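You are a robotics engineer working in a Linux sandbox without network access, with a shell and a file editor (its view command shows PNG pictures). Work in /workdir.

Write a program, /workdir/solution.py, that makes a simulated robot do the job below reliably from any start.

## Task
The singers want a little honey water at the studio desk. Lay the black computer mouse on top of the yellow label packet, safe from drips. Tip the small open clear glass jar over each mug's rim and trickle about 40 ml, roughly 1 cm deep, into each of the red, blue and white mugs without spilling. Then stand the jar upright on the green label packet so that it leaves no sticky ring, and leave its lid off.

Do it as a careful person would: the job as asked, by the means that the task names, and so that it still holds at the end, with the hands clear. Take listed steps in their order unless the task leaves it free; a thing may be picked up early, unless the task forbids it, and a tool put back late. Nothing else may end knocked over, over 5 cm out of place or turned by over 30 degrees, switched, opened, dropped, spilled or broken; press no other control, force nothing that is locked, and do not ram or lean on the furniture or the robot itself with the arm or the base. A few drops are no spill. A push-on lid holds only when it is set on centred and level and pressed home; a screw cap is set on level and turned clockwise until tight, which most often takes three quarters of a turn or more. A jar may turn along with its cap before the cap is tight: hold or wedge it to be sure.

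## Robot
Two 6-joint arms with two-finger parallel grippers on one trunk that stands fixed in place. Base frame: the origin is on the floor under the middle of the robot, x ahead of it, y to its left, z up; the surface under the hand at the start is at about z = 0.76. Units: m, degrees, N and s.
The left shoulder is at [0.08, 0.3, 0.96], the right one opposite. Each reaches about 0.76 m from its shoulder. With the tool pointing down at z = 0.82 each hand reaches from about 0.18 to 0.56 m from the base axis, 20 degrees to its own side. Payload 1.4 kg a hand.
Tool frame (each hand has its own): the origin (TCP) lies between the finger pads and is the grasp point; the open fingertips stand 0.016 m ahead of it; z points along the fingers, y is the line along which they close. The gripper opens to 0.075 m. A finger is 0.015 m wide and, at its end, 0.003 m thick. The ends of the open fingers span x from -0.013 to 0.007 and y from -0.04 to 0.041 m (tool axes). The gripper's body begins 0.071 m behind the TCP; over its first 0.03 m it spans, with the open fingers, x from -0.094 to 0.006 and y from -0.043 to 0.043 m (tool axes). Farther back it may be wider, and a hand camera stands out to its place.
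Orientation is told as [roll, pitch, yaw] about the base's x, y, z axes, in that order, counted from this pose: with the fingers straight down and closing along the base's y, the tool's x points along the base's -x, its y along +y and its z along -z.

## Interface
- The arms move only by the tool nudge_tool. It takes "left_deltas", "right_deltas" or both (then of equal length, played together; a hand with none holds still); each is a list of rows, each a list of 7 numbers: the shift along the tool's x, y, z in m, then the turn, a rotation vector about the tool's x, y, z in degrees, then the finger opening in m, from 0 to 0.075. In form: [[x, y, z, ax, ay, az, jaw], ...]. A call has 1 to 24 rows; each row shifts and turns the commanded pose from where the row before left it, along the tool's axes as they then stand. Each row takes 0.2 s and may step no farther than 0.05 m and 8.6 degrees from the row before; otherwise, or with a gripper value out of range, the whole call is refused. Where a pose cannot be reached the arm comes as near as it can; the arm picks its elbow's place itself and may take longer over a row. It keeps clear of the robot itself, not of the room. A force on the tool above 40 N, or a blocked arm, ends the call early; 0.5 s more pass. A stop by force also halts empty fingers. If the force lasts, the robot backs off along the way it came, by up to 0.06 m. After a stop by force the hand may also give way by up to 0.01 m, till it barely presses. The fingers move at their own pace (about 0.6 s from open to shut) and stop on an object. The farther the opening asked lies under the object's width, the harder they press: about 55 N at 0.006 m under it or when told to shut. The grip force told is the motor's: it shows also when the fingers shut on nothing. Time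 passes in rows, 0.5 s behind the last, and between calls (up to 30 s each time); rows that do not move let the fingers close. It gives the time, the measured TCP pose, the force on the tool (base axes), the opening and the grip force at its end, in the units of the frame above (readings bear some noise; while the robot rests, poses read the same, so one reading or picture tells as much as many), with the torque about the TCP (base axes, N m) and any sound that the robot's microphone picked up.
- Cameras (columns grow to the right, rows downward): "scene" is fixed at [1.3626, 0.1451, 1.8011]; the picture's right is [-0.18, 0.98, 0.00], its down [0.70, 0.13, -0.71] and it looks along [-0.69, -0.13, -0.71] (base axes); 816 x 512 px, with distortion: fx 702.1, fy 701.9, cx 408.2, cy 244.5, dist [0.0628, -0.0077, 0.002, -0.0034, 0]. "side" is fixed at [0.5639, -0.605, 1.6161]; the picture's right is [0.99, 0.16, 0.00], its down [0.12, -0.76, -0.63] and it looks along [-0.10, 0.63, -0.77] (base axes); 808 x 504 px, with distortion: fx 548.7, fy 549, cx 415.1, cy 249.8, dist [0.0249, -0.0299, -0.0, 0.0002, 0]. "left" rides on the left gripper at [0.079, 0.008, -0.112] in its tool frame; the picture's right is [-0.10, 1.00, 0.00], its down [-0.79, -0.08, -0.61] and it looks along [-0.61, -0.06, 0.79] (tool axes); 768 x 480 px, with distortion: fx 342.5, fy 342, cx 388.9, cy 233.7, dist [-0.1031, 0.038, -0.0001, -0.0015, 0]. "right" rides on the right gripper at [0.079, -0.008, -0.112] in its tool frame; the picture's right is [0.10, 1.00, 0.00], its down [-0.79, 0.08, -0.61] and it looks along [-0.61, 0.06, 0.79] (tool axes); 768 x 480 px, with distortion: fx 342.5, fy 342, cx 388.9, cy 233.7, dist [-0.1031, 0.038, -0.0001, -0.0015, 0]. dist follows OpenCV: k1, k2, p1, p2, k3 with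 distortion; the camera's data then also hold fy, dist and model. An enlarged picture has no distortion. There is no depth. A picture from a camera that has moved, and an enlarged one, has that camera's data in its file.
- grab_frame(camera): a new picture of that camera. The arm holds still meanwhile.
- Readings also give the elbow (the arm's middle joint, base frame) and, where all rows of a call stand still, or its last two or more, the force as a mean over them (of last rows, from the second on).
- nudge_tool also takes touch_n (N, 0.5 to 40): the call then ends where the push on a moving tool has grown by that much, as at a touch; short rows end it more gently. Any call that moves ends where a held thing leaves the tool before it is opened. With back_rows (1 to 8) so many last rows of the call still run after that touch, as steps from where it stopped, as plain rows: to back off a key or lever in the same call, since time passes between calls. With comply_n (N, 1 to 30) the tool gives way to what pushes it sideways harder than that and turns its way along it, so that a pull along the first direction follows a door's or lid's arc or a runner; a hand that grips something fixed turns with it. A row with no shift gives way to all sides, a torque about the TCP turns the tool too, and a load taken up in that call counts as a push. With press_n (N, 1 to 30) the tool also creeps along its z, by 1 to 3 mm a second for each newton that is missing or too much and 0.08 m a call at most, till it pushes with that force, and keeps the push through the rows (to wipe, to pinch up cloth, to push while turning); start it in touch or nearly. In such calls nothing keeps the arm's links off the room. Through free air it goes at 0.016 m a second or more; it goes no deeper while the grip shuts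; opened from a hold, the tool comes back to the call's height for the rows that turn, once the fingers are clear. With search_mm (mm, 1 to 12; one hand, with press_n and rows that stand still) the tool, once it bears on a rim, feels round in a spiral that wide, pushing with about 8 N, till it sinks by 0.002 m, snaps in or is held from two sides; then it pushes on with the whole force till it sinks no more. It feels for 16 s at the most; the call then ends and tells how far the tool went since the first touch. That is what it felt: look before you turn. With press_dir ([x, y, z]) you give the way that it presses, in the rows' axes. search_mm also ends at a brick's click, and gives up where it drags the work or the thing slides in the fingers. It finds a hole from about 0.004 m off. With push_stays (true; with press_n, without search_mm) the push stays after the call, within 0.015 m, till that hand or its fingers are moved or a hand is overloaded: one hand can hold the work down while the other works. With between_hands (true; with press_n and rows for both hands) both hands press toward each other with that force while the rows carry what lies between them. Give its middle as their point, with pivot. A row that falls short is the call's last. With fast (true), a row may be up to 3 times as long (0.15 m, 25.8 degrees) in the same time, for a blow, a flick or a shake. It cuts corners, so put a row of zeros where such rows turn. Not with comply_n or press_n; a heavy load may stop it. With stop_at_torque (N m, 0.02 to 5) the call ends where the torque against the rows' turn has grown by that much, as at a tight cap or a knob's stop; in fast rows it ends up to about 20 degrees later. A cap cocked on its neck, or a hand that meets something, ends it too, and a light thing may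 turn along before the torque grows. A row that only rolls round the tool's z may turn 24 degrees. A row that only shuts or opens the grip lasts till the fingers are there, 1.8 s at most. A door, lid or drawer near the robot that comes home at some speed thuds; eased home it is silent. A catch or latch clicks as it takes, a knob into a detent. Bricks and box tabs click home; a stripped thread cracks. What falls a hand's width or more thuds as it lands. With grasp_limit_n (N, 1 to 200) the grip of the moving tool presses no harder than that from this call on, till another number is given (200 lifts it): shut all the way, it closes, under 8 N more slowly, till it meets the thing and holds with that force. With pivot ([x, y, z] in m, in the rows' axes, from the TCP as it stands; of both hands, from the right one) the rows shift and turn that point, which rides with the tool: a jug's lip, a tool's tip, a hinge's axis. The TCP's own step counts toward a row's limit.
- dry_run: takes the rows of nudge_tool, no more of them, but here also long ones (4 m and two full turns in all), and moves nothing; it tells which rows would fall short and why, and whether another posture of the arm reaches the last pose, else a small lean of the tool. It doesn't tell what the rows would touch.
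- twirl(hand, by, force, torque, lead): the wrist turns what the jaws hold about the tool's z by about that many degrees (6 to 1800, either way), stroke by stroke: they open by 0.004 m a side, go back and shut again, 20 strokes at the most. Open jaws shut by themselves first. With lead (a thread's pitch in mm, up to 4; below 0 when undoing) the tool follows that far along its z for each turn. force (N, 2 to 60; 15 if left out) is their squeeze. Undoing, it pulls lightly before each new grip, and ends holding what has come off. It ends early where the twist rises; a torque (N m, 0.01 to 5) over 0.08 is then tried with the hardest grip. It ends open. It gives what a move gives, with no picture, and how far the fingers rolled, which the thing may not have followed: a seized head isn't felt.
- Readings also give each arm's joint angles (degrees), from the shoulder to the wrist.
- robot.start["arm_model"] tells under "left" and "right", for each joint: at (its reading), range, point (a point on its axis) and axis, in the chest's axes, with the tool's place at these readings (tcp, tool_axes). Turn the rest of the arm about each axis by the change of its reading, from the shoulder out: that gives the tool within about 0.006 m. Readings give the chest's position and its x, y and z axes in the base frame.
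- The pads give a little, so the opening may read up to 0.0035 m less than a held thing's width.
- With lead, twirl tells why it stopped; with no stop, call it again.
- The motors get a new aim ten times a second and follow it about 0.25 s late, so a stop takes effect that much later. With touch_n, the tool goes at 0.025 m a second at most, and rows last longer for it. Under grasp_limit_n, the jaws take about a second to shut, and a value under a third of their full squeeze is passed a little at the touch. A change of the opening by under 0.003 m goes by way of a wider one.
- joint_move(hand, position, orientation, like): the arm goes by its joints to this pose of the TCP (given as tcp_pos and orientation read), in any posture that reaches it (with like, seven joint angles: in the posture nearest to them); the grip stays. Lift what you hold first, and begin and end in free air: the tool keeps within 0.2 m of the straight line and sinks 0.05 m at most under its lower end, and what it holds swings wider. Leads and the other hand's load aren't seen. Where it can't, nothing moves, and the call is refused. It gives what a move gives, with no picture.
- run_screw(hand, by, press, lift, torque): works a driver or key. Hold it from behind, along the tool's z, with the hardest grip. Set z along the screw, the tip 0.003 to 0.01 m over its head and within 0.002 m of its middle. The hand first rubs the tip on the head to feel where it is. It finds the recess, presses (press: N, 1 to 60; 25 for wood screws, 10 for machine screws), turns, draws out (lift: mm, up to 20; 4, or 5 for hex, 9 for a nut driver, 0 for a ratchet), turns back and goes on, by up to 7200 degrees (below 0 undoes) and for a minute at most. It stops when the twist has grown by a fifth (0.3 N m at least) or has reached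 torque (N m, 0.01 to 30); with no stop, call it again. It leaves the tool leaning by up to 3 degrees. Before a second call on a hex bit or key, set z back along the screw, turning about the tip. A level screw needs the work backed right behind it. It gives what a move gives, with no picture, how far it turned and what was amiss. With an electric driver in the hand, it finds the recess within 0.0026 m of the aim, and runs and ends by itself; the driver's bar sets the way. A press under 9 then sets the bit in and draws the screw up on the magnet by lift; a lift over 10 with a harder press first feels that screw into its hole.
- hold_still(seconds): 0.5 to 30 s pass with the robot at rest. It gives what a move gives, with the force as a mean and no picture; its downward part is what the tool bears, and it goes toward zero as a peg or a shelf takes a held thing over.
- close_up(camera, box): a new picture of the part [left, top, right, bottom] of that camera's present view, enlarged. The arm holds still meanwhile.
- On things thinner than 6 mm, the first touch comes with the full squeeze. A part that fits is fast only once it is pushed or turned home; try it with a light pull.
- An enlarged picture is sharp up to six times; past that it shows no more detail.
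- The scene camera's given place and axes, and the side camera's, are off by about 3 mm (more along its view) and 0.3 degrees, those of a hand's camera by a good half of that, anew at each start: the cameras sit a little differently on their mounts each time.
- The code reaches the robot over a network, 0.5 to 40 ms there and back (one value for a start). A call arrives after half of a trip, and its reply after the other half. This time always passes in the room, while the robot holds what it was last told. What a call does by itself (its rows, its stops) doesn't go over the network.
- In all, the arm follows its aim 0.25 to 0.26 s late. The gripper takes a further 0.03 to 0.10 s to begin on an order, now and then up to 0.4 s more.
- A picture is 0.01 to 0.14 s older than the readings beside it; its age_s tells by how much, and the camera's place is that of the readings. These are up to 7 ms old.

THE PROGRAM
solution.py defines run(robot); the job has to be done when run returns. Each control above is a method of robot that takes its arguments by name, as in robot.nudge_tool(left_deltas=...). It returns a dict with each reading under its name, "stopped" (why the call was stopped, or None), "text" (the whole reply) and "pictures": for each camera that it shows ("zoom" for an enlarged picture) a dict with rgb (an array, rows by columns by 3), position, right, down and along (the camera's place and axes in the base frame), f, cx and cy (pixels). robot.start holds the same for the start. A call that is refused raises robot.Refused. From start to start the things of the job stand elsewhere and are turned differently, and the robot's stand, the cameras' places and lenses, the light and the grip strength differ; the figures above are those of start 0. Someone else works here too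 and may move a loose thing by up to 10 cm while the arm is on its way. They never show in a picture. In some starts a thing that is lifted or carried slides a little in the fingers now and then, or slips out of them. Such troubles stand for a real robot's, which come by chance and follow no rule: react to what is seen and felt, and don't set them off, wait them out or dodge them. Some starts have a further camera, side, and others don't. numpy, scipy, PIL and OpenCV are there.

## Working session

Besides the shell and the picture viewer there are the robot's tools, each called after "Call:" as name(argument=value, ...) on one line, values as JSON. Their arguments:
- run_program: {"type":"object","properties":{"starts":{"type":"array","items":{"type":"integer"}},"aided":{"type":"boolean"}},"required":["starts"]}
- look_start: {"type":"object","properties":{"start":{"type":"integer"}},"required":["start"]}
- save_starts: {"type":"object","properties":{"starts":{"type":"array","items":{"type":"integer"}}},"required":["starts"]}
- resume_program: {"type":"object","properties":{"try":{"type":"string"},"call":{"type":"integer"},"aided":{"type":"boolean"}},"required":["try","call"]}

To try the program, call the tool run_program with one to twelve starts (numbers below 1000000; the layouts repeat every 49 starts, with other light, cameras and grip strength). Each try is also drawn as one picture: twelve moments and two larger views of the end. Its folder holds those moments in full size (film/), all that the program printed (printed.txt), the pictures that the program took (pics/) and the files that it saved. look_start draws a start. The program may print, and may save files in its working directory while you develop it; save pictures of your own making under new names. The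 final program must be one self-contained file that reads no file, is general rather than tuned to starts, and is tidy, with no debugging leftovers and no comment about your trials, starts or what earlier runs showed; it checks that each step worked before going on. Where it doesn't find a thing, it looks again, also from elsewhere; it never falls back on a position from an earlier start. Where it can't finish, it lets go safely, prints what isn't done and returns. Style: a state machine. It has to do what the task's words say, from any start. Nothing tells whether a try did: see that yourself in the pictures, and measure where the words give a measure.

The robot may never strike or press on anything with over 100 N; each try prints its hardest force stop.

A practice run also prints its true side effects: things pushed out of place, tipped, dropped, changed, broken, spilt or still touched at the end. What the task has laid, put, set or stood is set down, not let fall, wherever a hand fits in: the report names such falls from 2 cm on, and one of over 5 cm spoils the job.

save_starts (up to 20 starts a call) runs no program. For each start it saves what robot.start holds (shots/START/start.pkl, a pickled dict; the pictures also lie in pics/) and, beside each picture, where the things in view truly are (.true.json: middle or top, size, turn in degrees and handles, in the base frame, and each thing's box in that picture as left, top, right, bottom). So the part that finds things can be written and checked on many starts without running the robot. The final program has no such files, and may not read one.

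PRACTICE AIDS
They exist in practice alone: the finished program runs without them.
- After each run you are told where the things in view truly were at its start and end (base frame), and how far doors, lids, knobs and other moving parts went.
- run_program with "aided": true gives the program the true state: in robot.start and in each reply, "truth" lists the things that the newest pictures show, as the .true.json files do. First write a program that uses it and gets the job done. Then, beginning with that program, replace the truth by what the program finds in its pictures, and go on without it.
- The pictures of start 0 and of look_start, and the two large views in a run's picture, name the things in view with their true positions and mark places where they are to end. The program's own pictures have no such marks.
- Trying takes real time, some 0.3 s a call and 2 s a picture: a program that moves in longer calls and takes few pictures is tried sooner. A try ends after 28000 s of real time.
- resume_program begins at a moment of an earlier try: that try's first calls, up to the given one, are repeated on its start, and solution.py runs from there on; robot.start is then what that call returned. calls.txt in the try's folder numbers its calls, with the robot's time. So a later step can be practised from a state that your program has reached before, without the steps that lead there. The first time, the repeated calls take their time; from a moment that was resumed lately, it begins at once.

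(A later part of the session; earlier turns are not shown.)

View /workdir/out/m1.png

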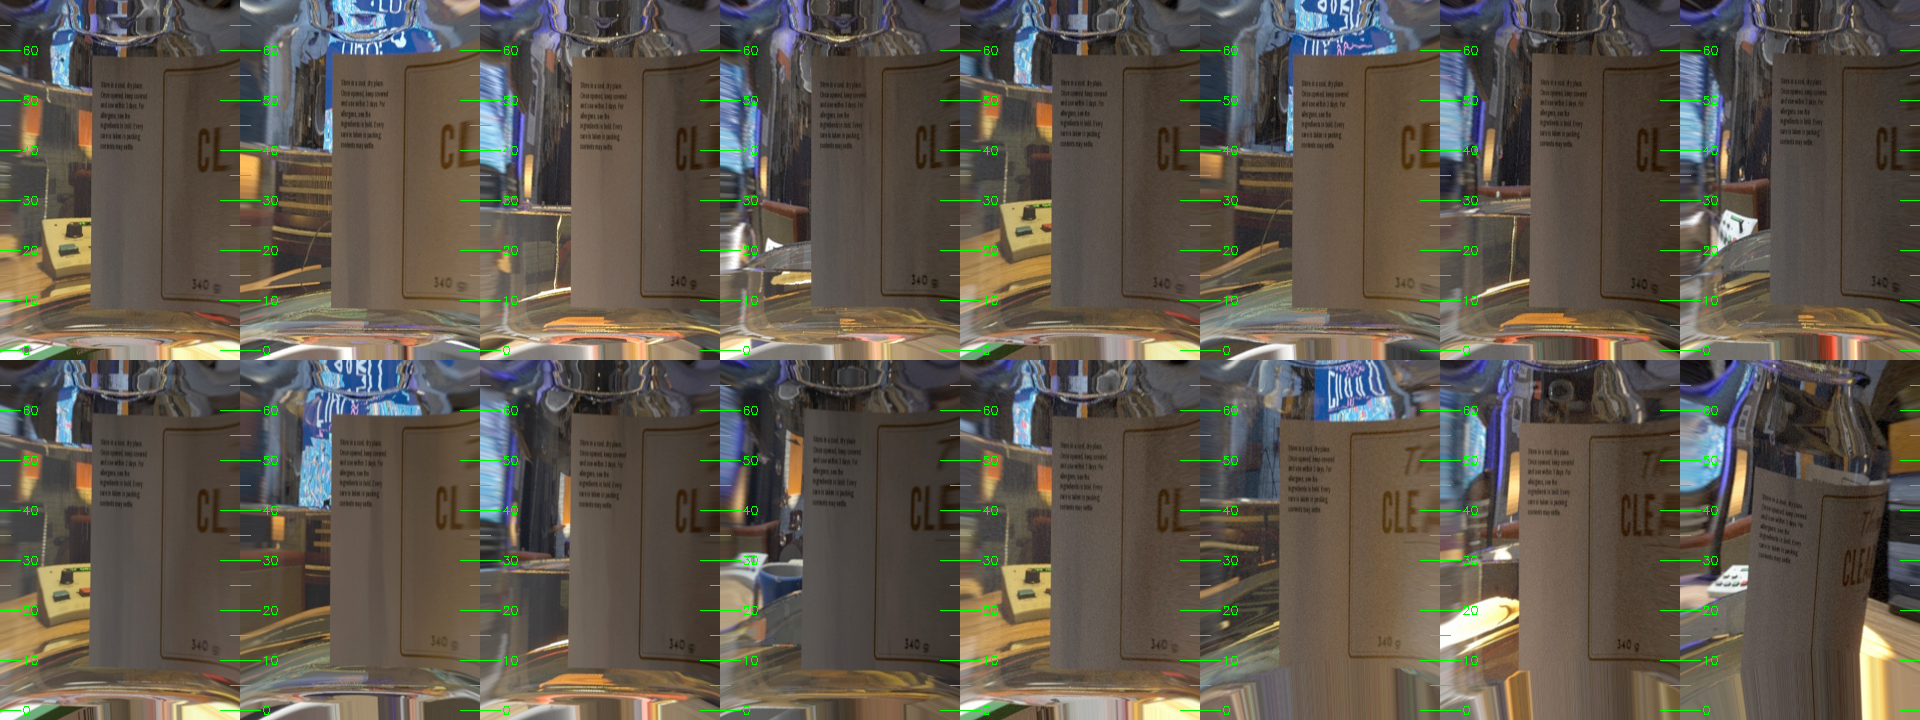

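```bash
cd /workdir && ls && ls src dev runs && wc -l src/*.py && cat src/_head.py src/a_geometry.py
```

```text
dev
out
pics
runs
shots
solution.py
src
start0
dev:
base.py
col.py
e1.py
e2.py
e3.py
e4.py
e5.py
lib.py
mk.sh
montage.py
p.sh
proj.py
rec.py
shape.py
shape2.py
shape3.py
shape4.py
t1.py
t2.py
t3.py
t4.py
tab.py
tab2.py
util.py
v1.py
v2.py
v3.py
v4.py
v5.py
v6.py

runs:
003_start5
004_start1
004_start14
004_start18
005_start20
005_start8
006_start0
007_start0
008_start0
008_start147
008_start196
008_start245
008_start49
008_start98

src:
_head.py
a_geometry.py
b_shapes.py
c_view.py
d_world.py
e_arm.py
   30 src/_head.py
  128 src/a_geometry.py
  215 src/b_shapes.py
  111 src/c_view.py
  296 src/d_world.py
   55 src/e_arm.py
  835 total
from collections import namedtuple

import cv2
import numpy as np
from scipy.linalg import block_diag
from scipy.spatial.transform import Rotation

X, Y, Z = 0, 1, 2
DEG = np.pi / 180
HANDS = ("left", "right")
DESK_Z = 0.76

# Standard deviations of what the readings and the cameras' data get wrong.
FIXED_MOUNT_ERROR = np.array([0.003, 0.003, 0.006, 0.3 * DEG, 0.3 * DEG, 0.3 * DEG])
HAND_MOUNT_ERROR = np.array([0.0015, 0.0015, 0.002, 0.17 * DEG, 0.17 * DEG, 0.17 * DEG])
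ARM_ERRORS = {"offset": np.full(6, 2.0 * DEG), "play": np.full(6, 0.45 * DEG),
              "flex": np.array([0.2, 0.2, 0.2, 0.6, 0.6, 0.6]) * DEG}  # flex: for each N m of load
PLAY_TRAVEL = 30 * DEG  # the joints' play is new after so much travel
OPEN = 0.075
FRICTION = np.array([0.17, 0.5, 0.45, 0.35, 0.25, 0.23]) * DEG  # by so much a moving joint trails at least
STIFFNESS = np.array([80.0, 80.0, 80.0, 10.0, 10.0, 10.0])  # of the joints, N m a radian
LEAST_ELBOW = 8 * DEG
SEEN = 0.55  # share of an outline that must lie on edges

LINK_BALLS = [np.array([(x, 0, 0, 0.05) for x in (0.07, 0.135, 0.2, 0.264)]),
              np.array([(0.06, 0, 0.045, 0.045), (0.11, 0, 0.035, 0.04), (0.16, 0, 0.022, 0.04),
                        (0.21, 0, 0.01, 0.04), (0.252, 0, 0, 0.048)]),
              np.array([(0.035, 0, 0.05, 0.04), (0.074, 0, 0.06, 0.044)])]


# ----------------------------------------------------------------------------------------------
# Geometry. A pose is a 4 x 4 matrix; most helpers also take stacks of them.
# ----------------------------------------------------------------------------------------------

def unit(v):
    return v / np.maximum(np.linalg.norm(v, axis=-1, keepdims=True), 1e-12)


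def wrap(angle):
    return (angle + np.pi) % (2 * np.pi) - np.pi


def shift(x=0.0, y=0.0, z=0.0):
    offset = np.stack(np.broadcast_arrays(x, y, z), -1)
    pose = np.tile(np.eye(4), offset.shape[:-1] + (1, 1))
    pose[..., :3, 3] = offset
    return pose


def spin(axis, angle):
    """The pose that turns by angle about the axis X, Y or Z."""
    angle = np.asarray(angle, float)
    i, j = (axis + 1) % 3, (axis + 2) % 3
    pose = np.tile(np.eye(4), angle.shape + (1, 1))
    pose[..., i, i] = pose[..., j, j] = np.cos(angle)
    pose[..., j, i] = np.sin(angle)
    pose[..., i, j] = -pose[..., j, i]
    return pose


def inverse(pose):
    result = pose.copy()
    result[..., :3, :3] = np.swapaxes(pose[..., :3, :3], -1, -2)
    result[..., :3, 3:] = -result[..., :3, :3] @ pose[..., :3, 3:]
    return result


def carry(pose, points):
    """Points given in the frame of pose, told in the outer frame."""
    return points @ np.swapaxes(pose[..., :3, :3], -1, -2) + pose[..., None, :3, 3]


def from_step(step):
    """The pose for a shift and a rotation vector."""
    pose = np.eye(4)
    pose[:3, :3] = cv2.Rodrigues(np.array(step[3:], float))[0]
    pose[:3, 3] = step[:3]
    return pose


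def to_step(pose):
    return np.r_[pose[:3, 3], Rotation.from_matrix(pose[:3, :3]).as_rotvec()]


def between(first, last, length=0.02, angle=5 * DEG):
    """Evenly spaced poses on the straight way from first (left out) to last."""
    step = to_step(inverse(first) @ last)
    count = int(np.ceil(max(np.linalg.norm(step[:3]) / length, np.linalg.norm(step[3:]) / angle, 1)))
    return np.array([first @ from_step(step * k / count) for k in range(1, count + 1)])


def pointing(heading, dip):
    """The tool's turn with level jaws and the fingers pointing dip below the given heading."""
    return spin(Z, heading) @ spin(Y, np.asarray(dip) + np.pi / 2)


def lean_of(pose):
    return np.arccos(np.clip(pose[..., 2, 2], -1, 1))


def grid(*ranges):
    """All combinations of the given values, one flat array for each range."""
    return [axis.ravel() for axis in np.meshgrid(*ranges, indexing="ij")]


class Chain:
    """Kinematics of one arm. Joints: swing, shoulder, elbow, wrist dip, wrist swing, roll."""

    def __init__(self, model, chest):
        used = [0, 1, 3, 4, 5, 6]
        points = (np.array(model["point"]) + chest)[used]
        axes = np.array(model["axis"])[used]
        tool = shift(*(np.array(model["tcp"]) + chest))
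        tool[:3, :3] = Rotation.from_matrix(np.array(model["tool_axes"]).T).as_matrix()
        wrist = points[5] + axes[5] * ((points[4] - points[5]) @ axes[5])
        self.foot = np.r_[points[0][:2], points[1][2]]
        self.lengths = np.linalg.norm(np.diff([self.foot, *points[1:4], wrist], axis=0), axis=1)
        self.wrist = carry(inverse(tool), wrist[None])[0]
        offsets = self.solve(tool)[0] - np.radians(model["at"])[used]
        offsets[[0, 4, 5]] = 0, -np.pi / 2, 0
        self.limits = np.radians(model["range"])[used] + offsets[:, None]

    def frames(self, joints):
        """The frames of shoulder, elbow, both wrist joints and the tool; links run along x."""
        q, lengths = np.moveaxis(np.asarray(joints), -1, 0), self.lengths
        shoulder = shift(*self.foot) @ spin(Z, q[0]) @ shift(lengths[0]) @ spin(Y, q[1])
        elbow = shoulder @ shift(lengths[1]) @ spin(Y, q[2])
        dip = elbow @ shift(lengths[2]) @ spin(Y, q[3])
        swing = dip @ shift(lengths[3]) @ spin(Z, q[4])
        tool = swing @ spin(X, q[5]) @ spin(Y, np.pi / 2) @ shift(*-self.wrist)
        return shoulder, elbow, dip, swing, tool

    def tool(self, joints):
        return self.frames(joints)[-1]

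    def levers(self, joints, point):
        """The torque on each joint for a newton of weight at a point of the tool."""
        heights = carry(self.tool(joints + 1e-5 * np.eye(7, 6)), point[None])[:, 0, 2]
        return (heights[6] - heights[:6]) / 1e-5

    def solve(self, pose):
        """Joint angles for a tool pose, and the reach that is left over (below 0: too far)."""
        offset, upper, fore, link = self.lengths
        wrist = carry(pose, self.wrist[None])[..., 0, :] - self.foot
        swing = np.arctan2(wrist[..., 1], wrist[..., 0])
        local = spin(Z, -swing) @ pose
        dip = np.arctan2(-local[..., 2, 2], local[..., 0, 2])
        aside = np.arcsin(np.clip(local[..., 1, 2], -1, 1))
        roll = np.arctan2(local[..., 1, 0], local[..., 1, 1])
        out = np.hypot(wrist[..., 0], wrist[..., 1]) - offset - link * np.cos(dip)
        up = wrist[..., 2] + link * np.sin(dip)
        span = np.hypot(out, up)
        elbow = np.arccos(np.clip((span ** 2 - upper ** 2 - fore ** 2) / (2 * upper * fore), -1, 1))
        shoulder = -np.arctan2(up, out) - np.arctan2(fore * np.sin(elbow), upper + fore * np.cos(elbow))
        joints = np.stack([swing, shoulder, elbow, wrap(dip - shoulder - elbow), aside, roll], -1)
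        return joints, upper + fore - span
```

```bash
cd /workdir && cat src/b_shapes.py src/c_view.py
```

```text
# ----------------------------------------------------------------------------------------------
# The things. Each has its origin in the middle of its underside. An outline is a pair of arrays:
# the points at which an eye sees edges, and the directions of those edges.
# ----------------------------------------------------------------------------------------------

def join(*outlines):
    return tuple(np.vstack(part) for part in zip(*outlines))


def line(start, end, spacing=0.004):
    start, end = np.array(start, float), np.array(end, float)
    count = max(1, round(np.linalg.norm(end - start) / spacing))
    share = (np.arange(count)[:, None] + 0.5) / count
    return start + (end - start) * share, np.tile(unit(end - start), (count, 1))


def arc(radius, height, middle=0.0, half_angle=np.pi, spacing=0.004):
    count = max(2, round(2 * half_angle * radius / spacing))
    angle = middle + half_angle * ((2 * np.arange(count) + 1) / count - 1)
    cos, sin, zero = np.cos(angle), np.sin(angle), np.zeros(count)
    return np.stack([radius * cos, radius * sin, zero + height], 1), np.stack([-sin, cos, zero], 1)


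def bearing(vector):
    return np.arctan2(vector[..., 1], vector[..., 0])


def flanks(eye, lower, upper):
    """Both side edges of a cone between two rings, each given as (radius, height)."""
    (r0, z0), (r1, z1) = lower, upper
    radius_at_eye = r0 + (r1 - r0) * (eye[2] - z0) / (z1 - z0)
    half_angle = np.arccos(np.clip(radius_at_eye / max(np.hypot(*eye[:2]), 1e-6), -1, 1))
    return join(*[line([r0 * np.cos(a), r0 * np.sin(a), z0], [r1 * np.cos(a), r1 * np.sin(a), z1])
                  for a in (bearing(eye) - half_angle, bearing(eye) + half_angle)])


def tube_edge(eye, outline, radius):
    """One edge of a round tube that runs along an outline; the radius's sign picks the side."""
    points, tangents = outline
    return points + radius * unit(np.cross(tangents, eye - points)), tangents


def prism_distance(aside, height, bottom, top):
    """Distance from an upright prism, given the distance from its ground plan."""
    above = np.maximum(height - top, bottom - height)
    return np.hypot(np.maximum(aside, 0), np.maximum(above, 0)) + np.minimum(np.maximum(aside, above), 0)


def box_distance(points, low, high):
    outside = np.maximum(points - np.asarray(high), np.asarray(low) - points)
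    return np.linalg.norm(np.maximum(outside, 0), axis=-1) + np.minimum(outside.max(axis=-1), 0)


class Mug:
    radius, height, extent = 0.039, 0.095, 0.08
    turns, least_tint, tint_weight = [0.0], 0.3, 0.3
    handle = [(0.046, 0, 0.0785), (0.053, 0, 0.0805), (0.061, 0, 0.077), (0.068, 0, 0.068), (0.0715, 0, 0.057),
              (0.071, 0, 0.046), (0.066, 0, 0.035), (0.059, 0, 0.025), (0.05, 0, 0.019), (0.044, 0, 0.017)]

    def outline(self, eye):
        near = bearing(eye)
        return join(flanks(eye, (self.radius, 0.008), (self.radius, 0.088)),
                    arc(self.radius, 0.003, near, 1.3),
                    tube_edge(eye, arc(0.038, 0.0935, near + np.pi, 1.7), 0.0016),
                    tube_edge(eye, arc(0.038, 0.0935, near, 1.5), -0.0016))

    def handle_outline(self, eye):
        core = join(*[line(a, b) for a, b in zip(self.handle, self.handle[1:])])
        return join(tube_edge(eye, core, 0.0055), tube_edge(eye, core, -0.0055))

    def skin(self, eye):
        """Points of the mouth, through which every mug shows its white inside."""
        return np.vstack([arc(radius, self.height, spacing=0.012)[0] for radius in (0.014, 0.03)])

    def glaze(self, eye):
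        """Points of the outside: the rim's bead, and the wall."""
        wall = [arc(self.radius, z, bearing(eye), 1.1, 0.012)[0] for z in np.linspace(0.012, 0.088, 6)]
        return np.vstack([arc(0.0396, 0.0935, bearing(eye), 1.4, 0.003)[0], *wall])

    def distance(self, points):
        body = prism_distance(np.hypot(points[..., 0], points[..., 1]) - 0.04, points[..., 2], 0, self.height)
        loop = np.hypot(points[..., 0] - 0.044, np.maximum(np.abs(points[..., 2] - 0.052) - 0.004, 0)) - 0.033
        return np.minimum(body, prism_distance(loop, points[..., 1], -0.007, 0.007))


class Packet:
    half, height, extent = np.array([0.055, 0.035]), 0.02, 0.066
    turns, least_tint, tint_weight = np.arange(0, 360, 6) * DEG, 0.15, 0.5

    def outline(self, eye):
        corners = self.half * [(1, 1), (-1, 1), (-1, -1), (1, -1)]
        facing = [eye[0] > self.half[0], eye[1] > self.half[1], -eye[0] > self.half[0], -eye[1] > self.half[1]]
        parts = [line([-0.052, y, self.height], [0.052, y, self.height]) for y in (-0.0203, 0.0067)]
        for k in range(4):
            parts.append(line([*corners[k - 1], self.height], [*corners[k], self.height], 0.008 if facing[k] else 0.004))
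            if facing[k]:
                parts.append(line([*corners[k - 1], 0], [*corners[k], 0], 0.008))
            if facing[k] != facing[k - 3]:
                parts.append(line([*corners[k], 0], [*corners[k], self.height]))
        return join(*parts)

    def skin(self, eye):
        return np.vstack([line([-0.053, y, self.height], [0.053, y, self.height], 0.009)[0]
                          for y in (-0.031, -0.025, 0.031)])

    def distance(self, points):
        return box_distance(points, [*-self.half, 0], [*self.half, self.height])


class Mouse:
    width, height, extent = 0.065, 0.035, 0.05
    turns, least_tint, tint_weight = np.arange(0, 180, 12) * DEG, 0.6, 0.3
    rings = [(0.0327, 0.0484, 0.001), (0.0314, 0.0469, 0.015), (0.0231, 0.0351, 0.027), (0.01, 0.0166, 0.033)]

    def __init__(self):
        circle = arc(1.0, 0, spacing=0.13)[0][:, :2]
        plan = np.sign(circle) * np.abs(circle) ** 0.85
        self.vertices = np.vstack([np.c_[plan * (a, b), np.full(len(plan), z)] for a, b, z in self.rings])
        self.balls = np.c_[self.vertices[::3], np.zeros(len(self.vertices[::3]))]

    def outline(self, eye):
        across = unit(np.cross(eye, [0.1, 0.2, 1]))
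        rays = self.vertices - eye
        flat = rays @ np.stack([across, np.cross(unit(eye), across)], 1) / (rays @ unit(eye))[:, None]
        hull = cv2.convexHull(np.float32(1000 * flat), returnPoints=False).ravel()
        loop = np.r_[hull, hull[0]]
        way = np.r_[0, np.cumsum(np.linalg.norm(np.diff(flat[loop], axis=0), axis=1))]
        marks = np.stack([np.interp(np.linspace(0, way[-1], 73), way, axis) for axis in self.vertices[loop].T], 1)
        return (marks[1:] + marks[:-1]) / 2, unit(np.diff(marks, axis=0))

    def skin(self, eye):
        rim = self.outline(eye)[0][::4]
        return np.vstack([rim.mean(0) + share * (rim - rim.mean(0)) for share in (0.55, 0.85)])

    def distance(self, points):
        aside = np.hypot(points[..., 0], np.maximum(np.abs(points[..., 1]) - 0.016, 0)) - 0.033
        slope = 0.75 * aside + 0.66 * (points[..., 2] - 0.018)
        return np.maximum(prism_distance(aside, points[..., 2], 0, self.height), slope)


class Jar:
    radius, height, extent = 0.035, 0.096, 0.036
    width, lip_radius = 0.07, 0.026
    turns, least_tint, tint_weight = [0.0], 0.0, 0.1
    inside = [(0.0323, 0.005), (0.0323, 0.065), (0.0245, 0.08), (0.0245, 0.096)]
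    full_level = 0.0545

    def __init__(self):
        rings = [(0.035, 0.002), (0.035, 0.024), (0.035, 0.046), (0.035, 0.066), (0.029, 0.082), (0.028, 0.095)]
        points = np.vstack([arc(radius, z, spacing=0.018)[0] for radius, z in rings])
        self.balls = np.c_[points, np.zeros(len(points))]

    def outline(self, eye):
        near = bearing(eye)
        return join(flanks(eye, (self.radius, 0.007), (self.radius, 0.063)),
                    flanks(eye, (0.0342, 0.067), (0.028, 0.079)),
                    flanks(eye, (0.027, 0.083), (0.0272, 0.095)),
                    arc(0.034, 0.0035, near, 1.3),
                    tube_edge(eye, arc(0.0255, 0.0945, near + np.pi, 1.6), 0.0013),
                    arc(0.0255, 0.0955, near, 1.3),
                    arc(0.0283, 0.0812, near, 1.5))

    def skin(self, eye):
        return np.vstack([arc(self.radius, z, bearing(eye), 1.1, 0.015)[0] for z in (0.015, 0.03, 0.045, 0.06)])

    def distance(self, points):
        radius = np.hypot(points[..., 0], points[..., 1])
        return np.minimum(prism_distance(radius - self.radius, points[..., 2], 0, 0.072),
                          prism_distance(radius - 0.029, points[..., 2], 0, self.height))


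class Gripper:
    """The hand in the tool frame. A finger's y is counted outward from its pad."""
    pad_edge = np.array([(0.0052, 0, 0.0144), (-0.0038, 0, 0.0145), (-0.0192, 0, -0.0027), (-0.0342, 0, -0.0272)])
    back_edge = np.array([(0.0043, 0.0038, 0.0177), (0.0043, 0.0081, -0.007), (0.0043, 0.0111, -0.0152),
                          (0.0043, 0.0252, -0.0481)])
    ribs = [[(0.006, 0.002, 0.016), (0.006, 0.008, -0.009), (0.006, 0.026, -0.05), (0.006, 0.026, -0.072)],
            [(-0.005, 0.002, 0.016), (-0.02, 0.003, -0.003), (-0.05, 0.013, -0.045), (-0.09, 0.026, -0.06)],
            [(0.006, 0, 0.004), (0.006, 0, -0.06)], [(-0.02, 0.026, -0.064), (-0.09, 0.026, -0.072)]]
    body = [*[(x, y, -0.075, 0.014) for x in (-0.082, -0.056, -0.03, -0.006) for y in (-0.034, -0.011, 0.011, 0.034)],
            (-0.044, 0, -0.105, 0.034), (-0.044, 0, -0.135, 0.034), (-0.044, 0, -0.166, 0.036),
            (0.0, 0, -0.128, 0.012), (0.022, 0, -0.128, 0.012), (0.044, 0, -0.128, 0.012),
            (0.064, 0, -0.126, 0.014), (0.086, -0.008, -0.121, 0.021), (0.086, 0.008, -0.121, 0.021)]

    @staticmethod
    def both_sides(points, opening):
        return [(np.asarray(points) + [0, opening / 2, 0]) * [1, side, 1] for side in (-1, 1)]

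    def outline(self, opening):
        edges = self.both_sides(self.pad_edge, opening) + self.both_sides(self.back_edge, opening)
        return join(*[line(a, b, 0.003) for edge in edges for a, b in zip(edge, edge[1:])])

    def pieces(self, opening):
        """Convex pieces that together block the hand camera's view."""
        root = [(-0.07, 0, -0.07), (0.006, 0, -0.07), (0.006, 0.028, -0.068), (-0.09, 0.028, -0.08)]
        plate = np.stack(grid([-0.09, 0.006], [-0.05, 0.05], [-0.12, -0.062]), 1)
        return [*self.both_sides([*self.pad_edge[:3], *self.back_edge[:2]], opening),
                *self.both_sides([*self.pad_edge[2:], *self.back_edge[1:], *root], opening), plate]

    def balls(self, opening):
        """Balls (x, y, z, radius) that stand for the hand when clearances are worked out."""
        finger = [np.linspace(a, b, 1 + int(np.linalg.norm(np.subtract(a, b)) / 0.02), endpoint=False)
                  for rib in self.ribs for a, b in zip(rib, rib[1:] + rib[-1:])]
        points = np.vstack(self.both_sides(np.vstack(finger), opening))
        return np.vstack([np.c_[points, np.zeros(len(points))], self.body])


MUG, PACKET, MOUSE, JAR, GRIPPER = Mug(), Packet(), Mouse(), Jar(), Gripper()
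MUGS = ["red mug", "blue mug", "white mug"]
SHAPES = {"red mug": MUG, "blue mug": MUG, "green packet": PACKET, "yellow packet": PACKET,
          "white mug": MUG, "mouse": MOUSE, "jar": JAR}
SKINS = {**dict.fromkeys(MUGS, "white"), "green packet": "green", "yellow packet": "yellow",
         "mouse": "black", "jar": "wood"}


# ----------------------------------------------------------------------------------------------
# Pictures
# ----------------------------------------------------------------------------------------------

def camera_pose(picture):
    pose = shift(*picture["position"])
    axes = np.stack([picture["right"], picture["down"], picture["along"]], 1)
    pose[:3, :3] = Rotation.from_matrix(axes).as_matrix()
    return pose


def sample(image, pixels):
    """Interpolated values of an image at pixels given as rows by columns by (u, v)."""
    pixels = np.ascontiguousarray(pixels, np.float32)
    return cv2.remap(image, pixels, None, cv2.INTER_LINEAR, borderMode=cv2.BORDER_REPLICATE)


def ramp(value, low, high):
    return np.clip((value - low) / (high - low), 0, 1)


# Colours by log(red / green), log(green / blue) and log(green).
TINTS = {
    "red": lambda a, b, light: ramp(a, 0.35, 0.6),
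    "blue": lambda a, b, light: ramp(-b, 0.12, 0.3),
    "green": lambda a, b, light: ramp(-a, 0.12, 0.3) * ramp(b, 0.1, 0.22),
    "yellow": lambda a, b, light: ramp(b, 0.45, 0.7) * ramp(-a, -0.45, -0.3),
    "white": lambda a, b, light: ramp(-abs(b), -0.22, -0.1) * ramp(-abs(a), -0.35, -0.2) * ramp(light, 3.2, 3.6),
    "black": lambda a, b, light: ramp(-abs(b), -0.22, -0.1) * ramp(-abs(a), -0.25, -0.12) * ramp(-light, -4.8, -4.4),
    "wood": lambda a, b, light: ramp(b, 0.1, 0.2) * ramp(a, 0.03, 0.09) * ramp(-a, -0.5, -0.35),
}


class View:
    """One picture with its lens. Points are given in the camera's frame."""

    def __init__(self, camera, picture):
        self.camera = camera
        self.rgb = np.asarray(picture["rgb"], np.float32)
        self.size = np.array(self.rgb.shape[1::-1])
        self.focal = np.array([picture["f"], picture.get("fy", picture["f"])])
        self.centre = np.array([picture["cx"], picture["cy"]]) - 0.5
        self.distortion = picture.get("dist", np.zeros(5))
        self.blurred, self.grains, self.tints = {}, {}, {}

    def project(self, points):
        k1, k2, p1, p2, k3 = self.distortion
        depth = np.maximum(points[..., 2], 1e-3)
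        x, y = np.clip(points[..., 0] / depth, -9, 9), np.clip(points[..., 1] / depth, -9, 9)
        r2 = np.minimum(x * x + y * y, 2.5)
        gain = 1 + r2 * (k1 + r2 * (k2 + r2 * k3))
        u = x * gain + 2 * p1 * x * y + p2 * (r2 + 2 * x * x)
        v = y * gain + 2 * p2 * x * y + p1 * (r2 + 2 * y * y)
        return np.stack([u, v], -1) * self.focal + self.centre

    def covers(self, pixels, margin=3):
        return np.all((pixels > margin) & (pixels < self.size - 1 - margin), axis=-1)

    def trace(self, points, tangents):
        """Pixels of outline points, and the outline's normals there."""
        pixels = self.project(points)
        along = unit(self.project(points + 1e-4 * tangents) - pixels)
        return pixels, along[..., ::-1] * [1, -1]

    def tones(self, blur):
        """The blurred picture on a logarithmic scale, where contrast doesn't depend on the light."""
        if blur not in self.blurred:
            self.blurred[blur] = np.log(cv2.GaussianBlur(self.rgb, (0, 0), blur) + 12)
        return self.blurred[blur]

    def edges(self, pixels, normals, reach):
        """Offsets and strengths (0 to 1) of the edges within reach along each normal."""
        blur = 0.7 if reach < 10 else 1.4
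        offsets = np.arange(-reach - 2 * blur, reach + 2.1 * blur, blur)
        line = pixels[:, None] + offsets[:, None] * normals[:, None]
        along = blur * (normals[:, ::-1] * [-1, 1])[:, None]
        strips = [sample(self.tones(blur), line + k * along) for k in (-1.5, 0, 1.5)]
        strip = np.mean(strips, axis=0)
        slope = np.linalg.norm(strip[:, 2:] - strip[:, :-2], axis=2)
        askew = np.linalg.norm(strips[2] - strips[0], axis=2)[:, 2:-2] / 1.5
        before, here, after = slope[:, :-2], slope[:, 1:-1], slope[:, 2:]
        peak = (here > before) & (here >= after) & (here > 0.04) & (askew < 0.5 * here)
        vertex = np.clip(0.5 * (after - before) / np.maximum(2 * here - before - after, 1e-6), -1, 1)
        return offsets[2:-2] + blur * vertex, peak * here ** 2 / (here ** 2 + 0.2 ** 2)

    def grain(self, blur):
        """How clearly edges run at each pixel, as a vector at twice the angle of their normal."""
        if blur not in self.grains:
            tones = self.tones(0.7 if blur < 3 else 1.4)
            du, dv = (cv2.Scharr(tones, cv2.CV_32F, *order) / 16 for order in ((1, 0), (0, 1)))
            uu, vv, uv = (du * du).sum(2), (dv * dv).sum(2), (du * dv).sum(2)
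            grain = np.dstack([uu - vv, 2 * uv]) / (uu + vv + 0.15 ** 2)[..., None]
            self.grains[blur] = cv2.GaussianBlur(grain, (0, 0), blur / 2)
        return self.grains[blur]

    def tint(self, colour):
        """How well each pixel has the named colour, from 0 to 1."""
        if colour not in self.tints:
            red, green, blue = cv2.split(self.tones(0.7))
            self.tints[colour] = np.float32(TINTS[colour](red - green, green - blue, green))
        return self.tints[colour]

    def match_outline(self, pixels, normals, blur):
        """For each row of pixels, how well the picture's edges follow it, from -1 to 1."""
        doubled = np.stack([normals[:, 0] ** 2 - normals[:, 1] ** 2, 2 * normals[:, 0] * normals[:, 1]], 1)
        return (np.einsum("hpc,pc->hp", sample(self.grain(blur), pixels), doubled) * self.covers(pixels)).mean(1)

    def match_colour(self, pixels, colour):
        return (sample(self.tint(colour), pixels) * self.covers(pixels)).mean(1)
```

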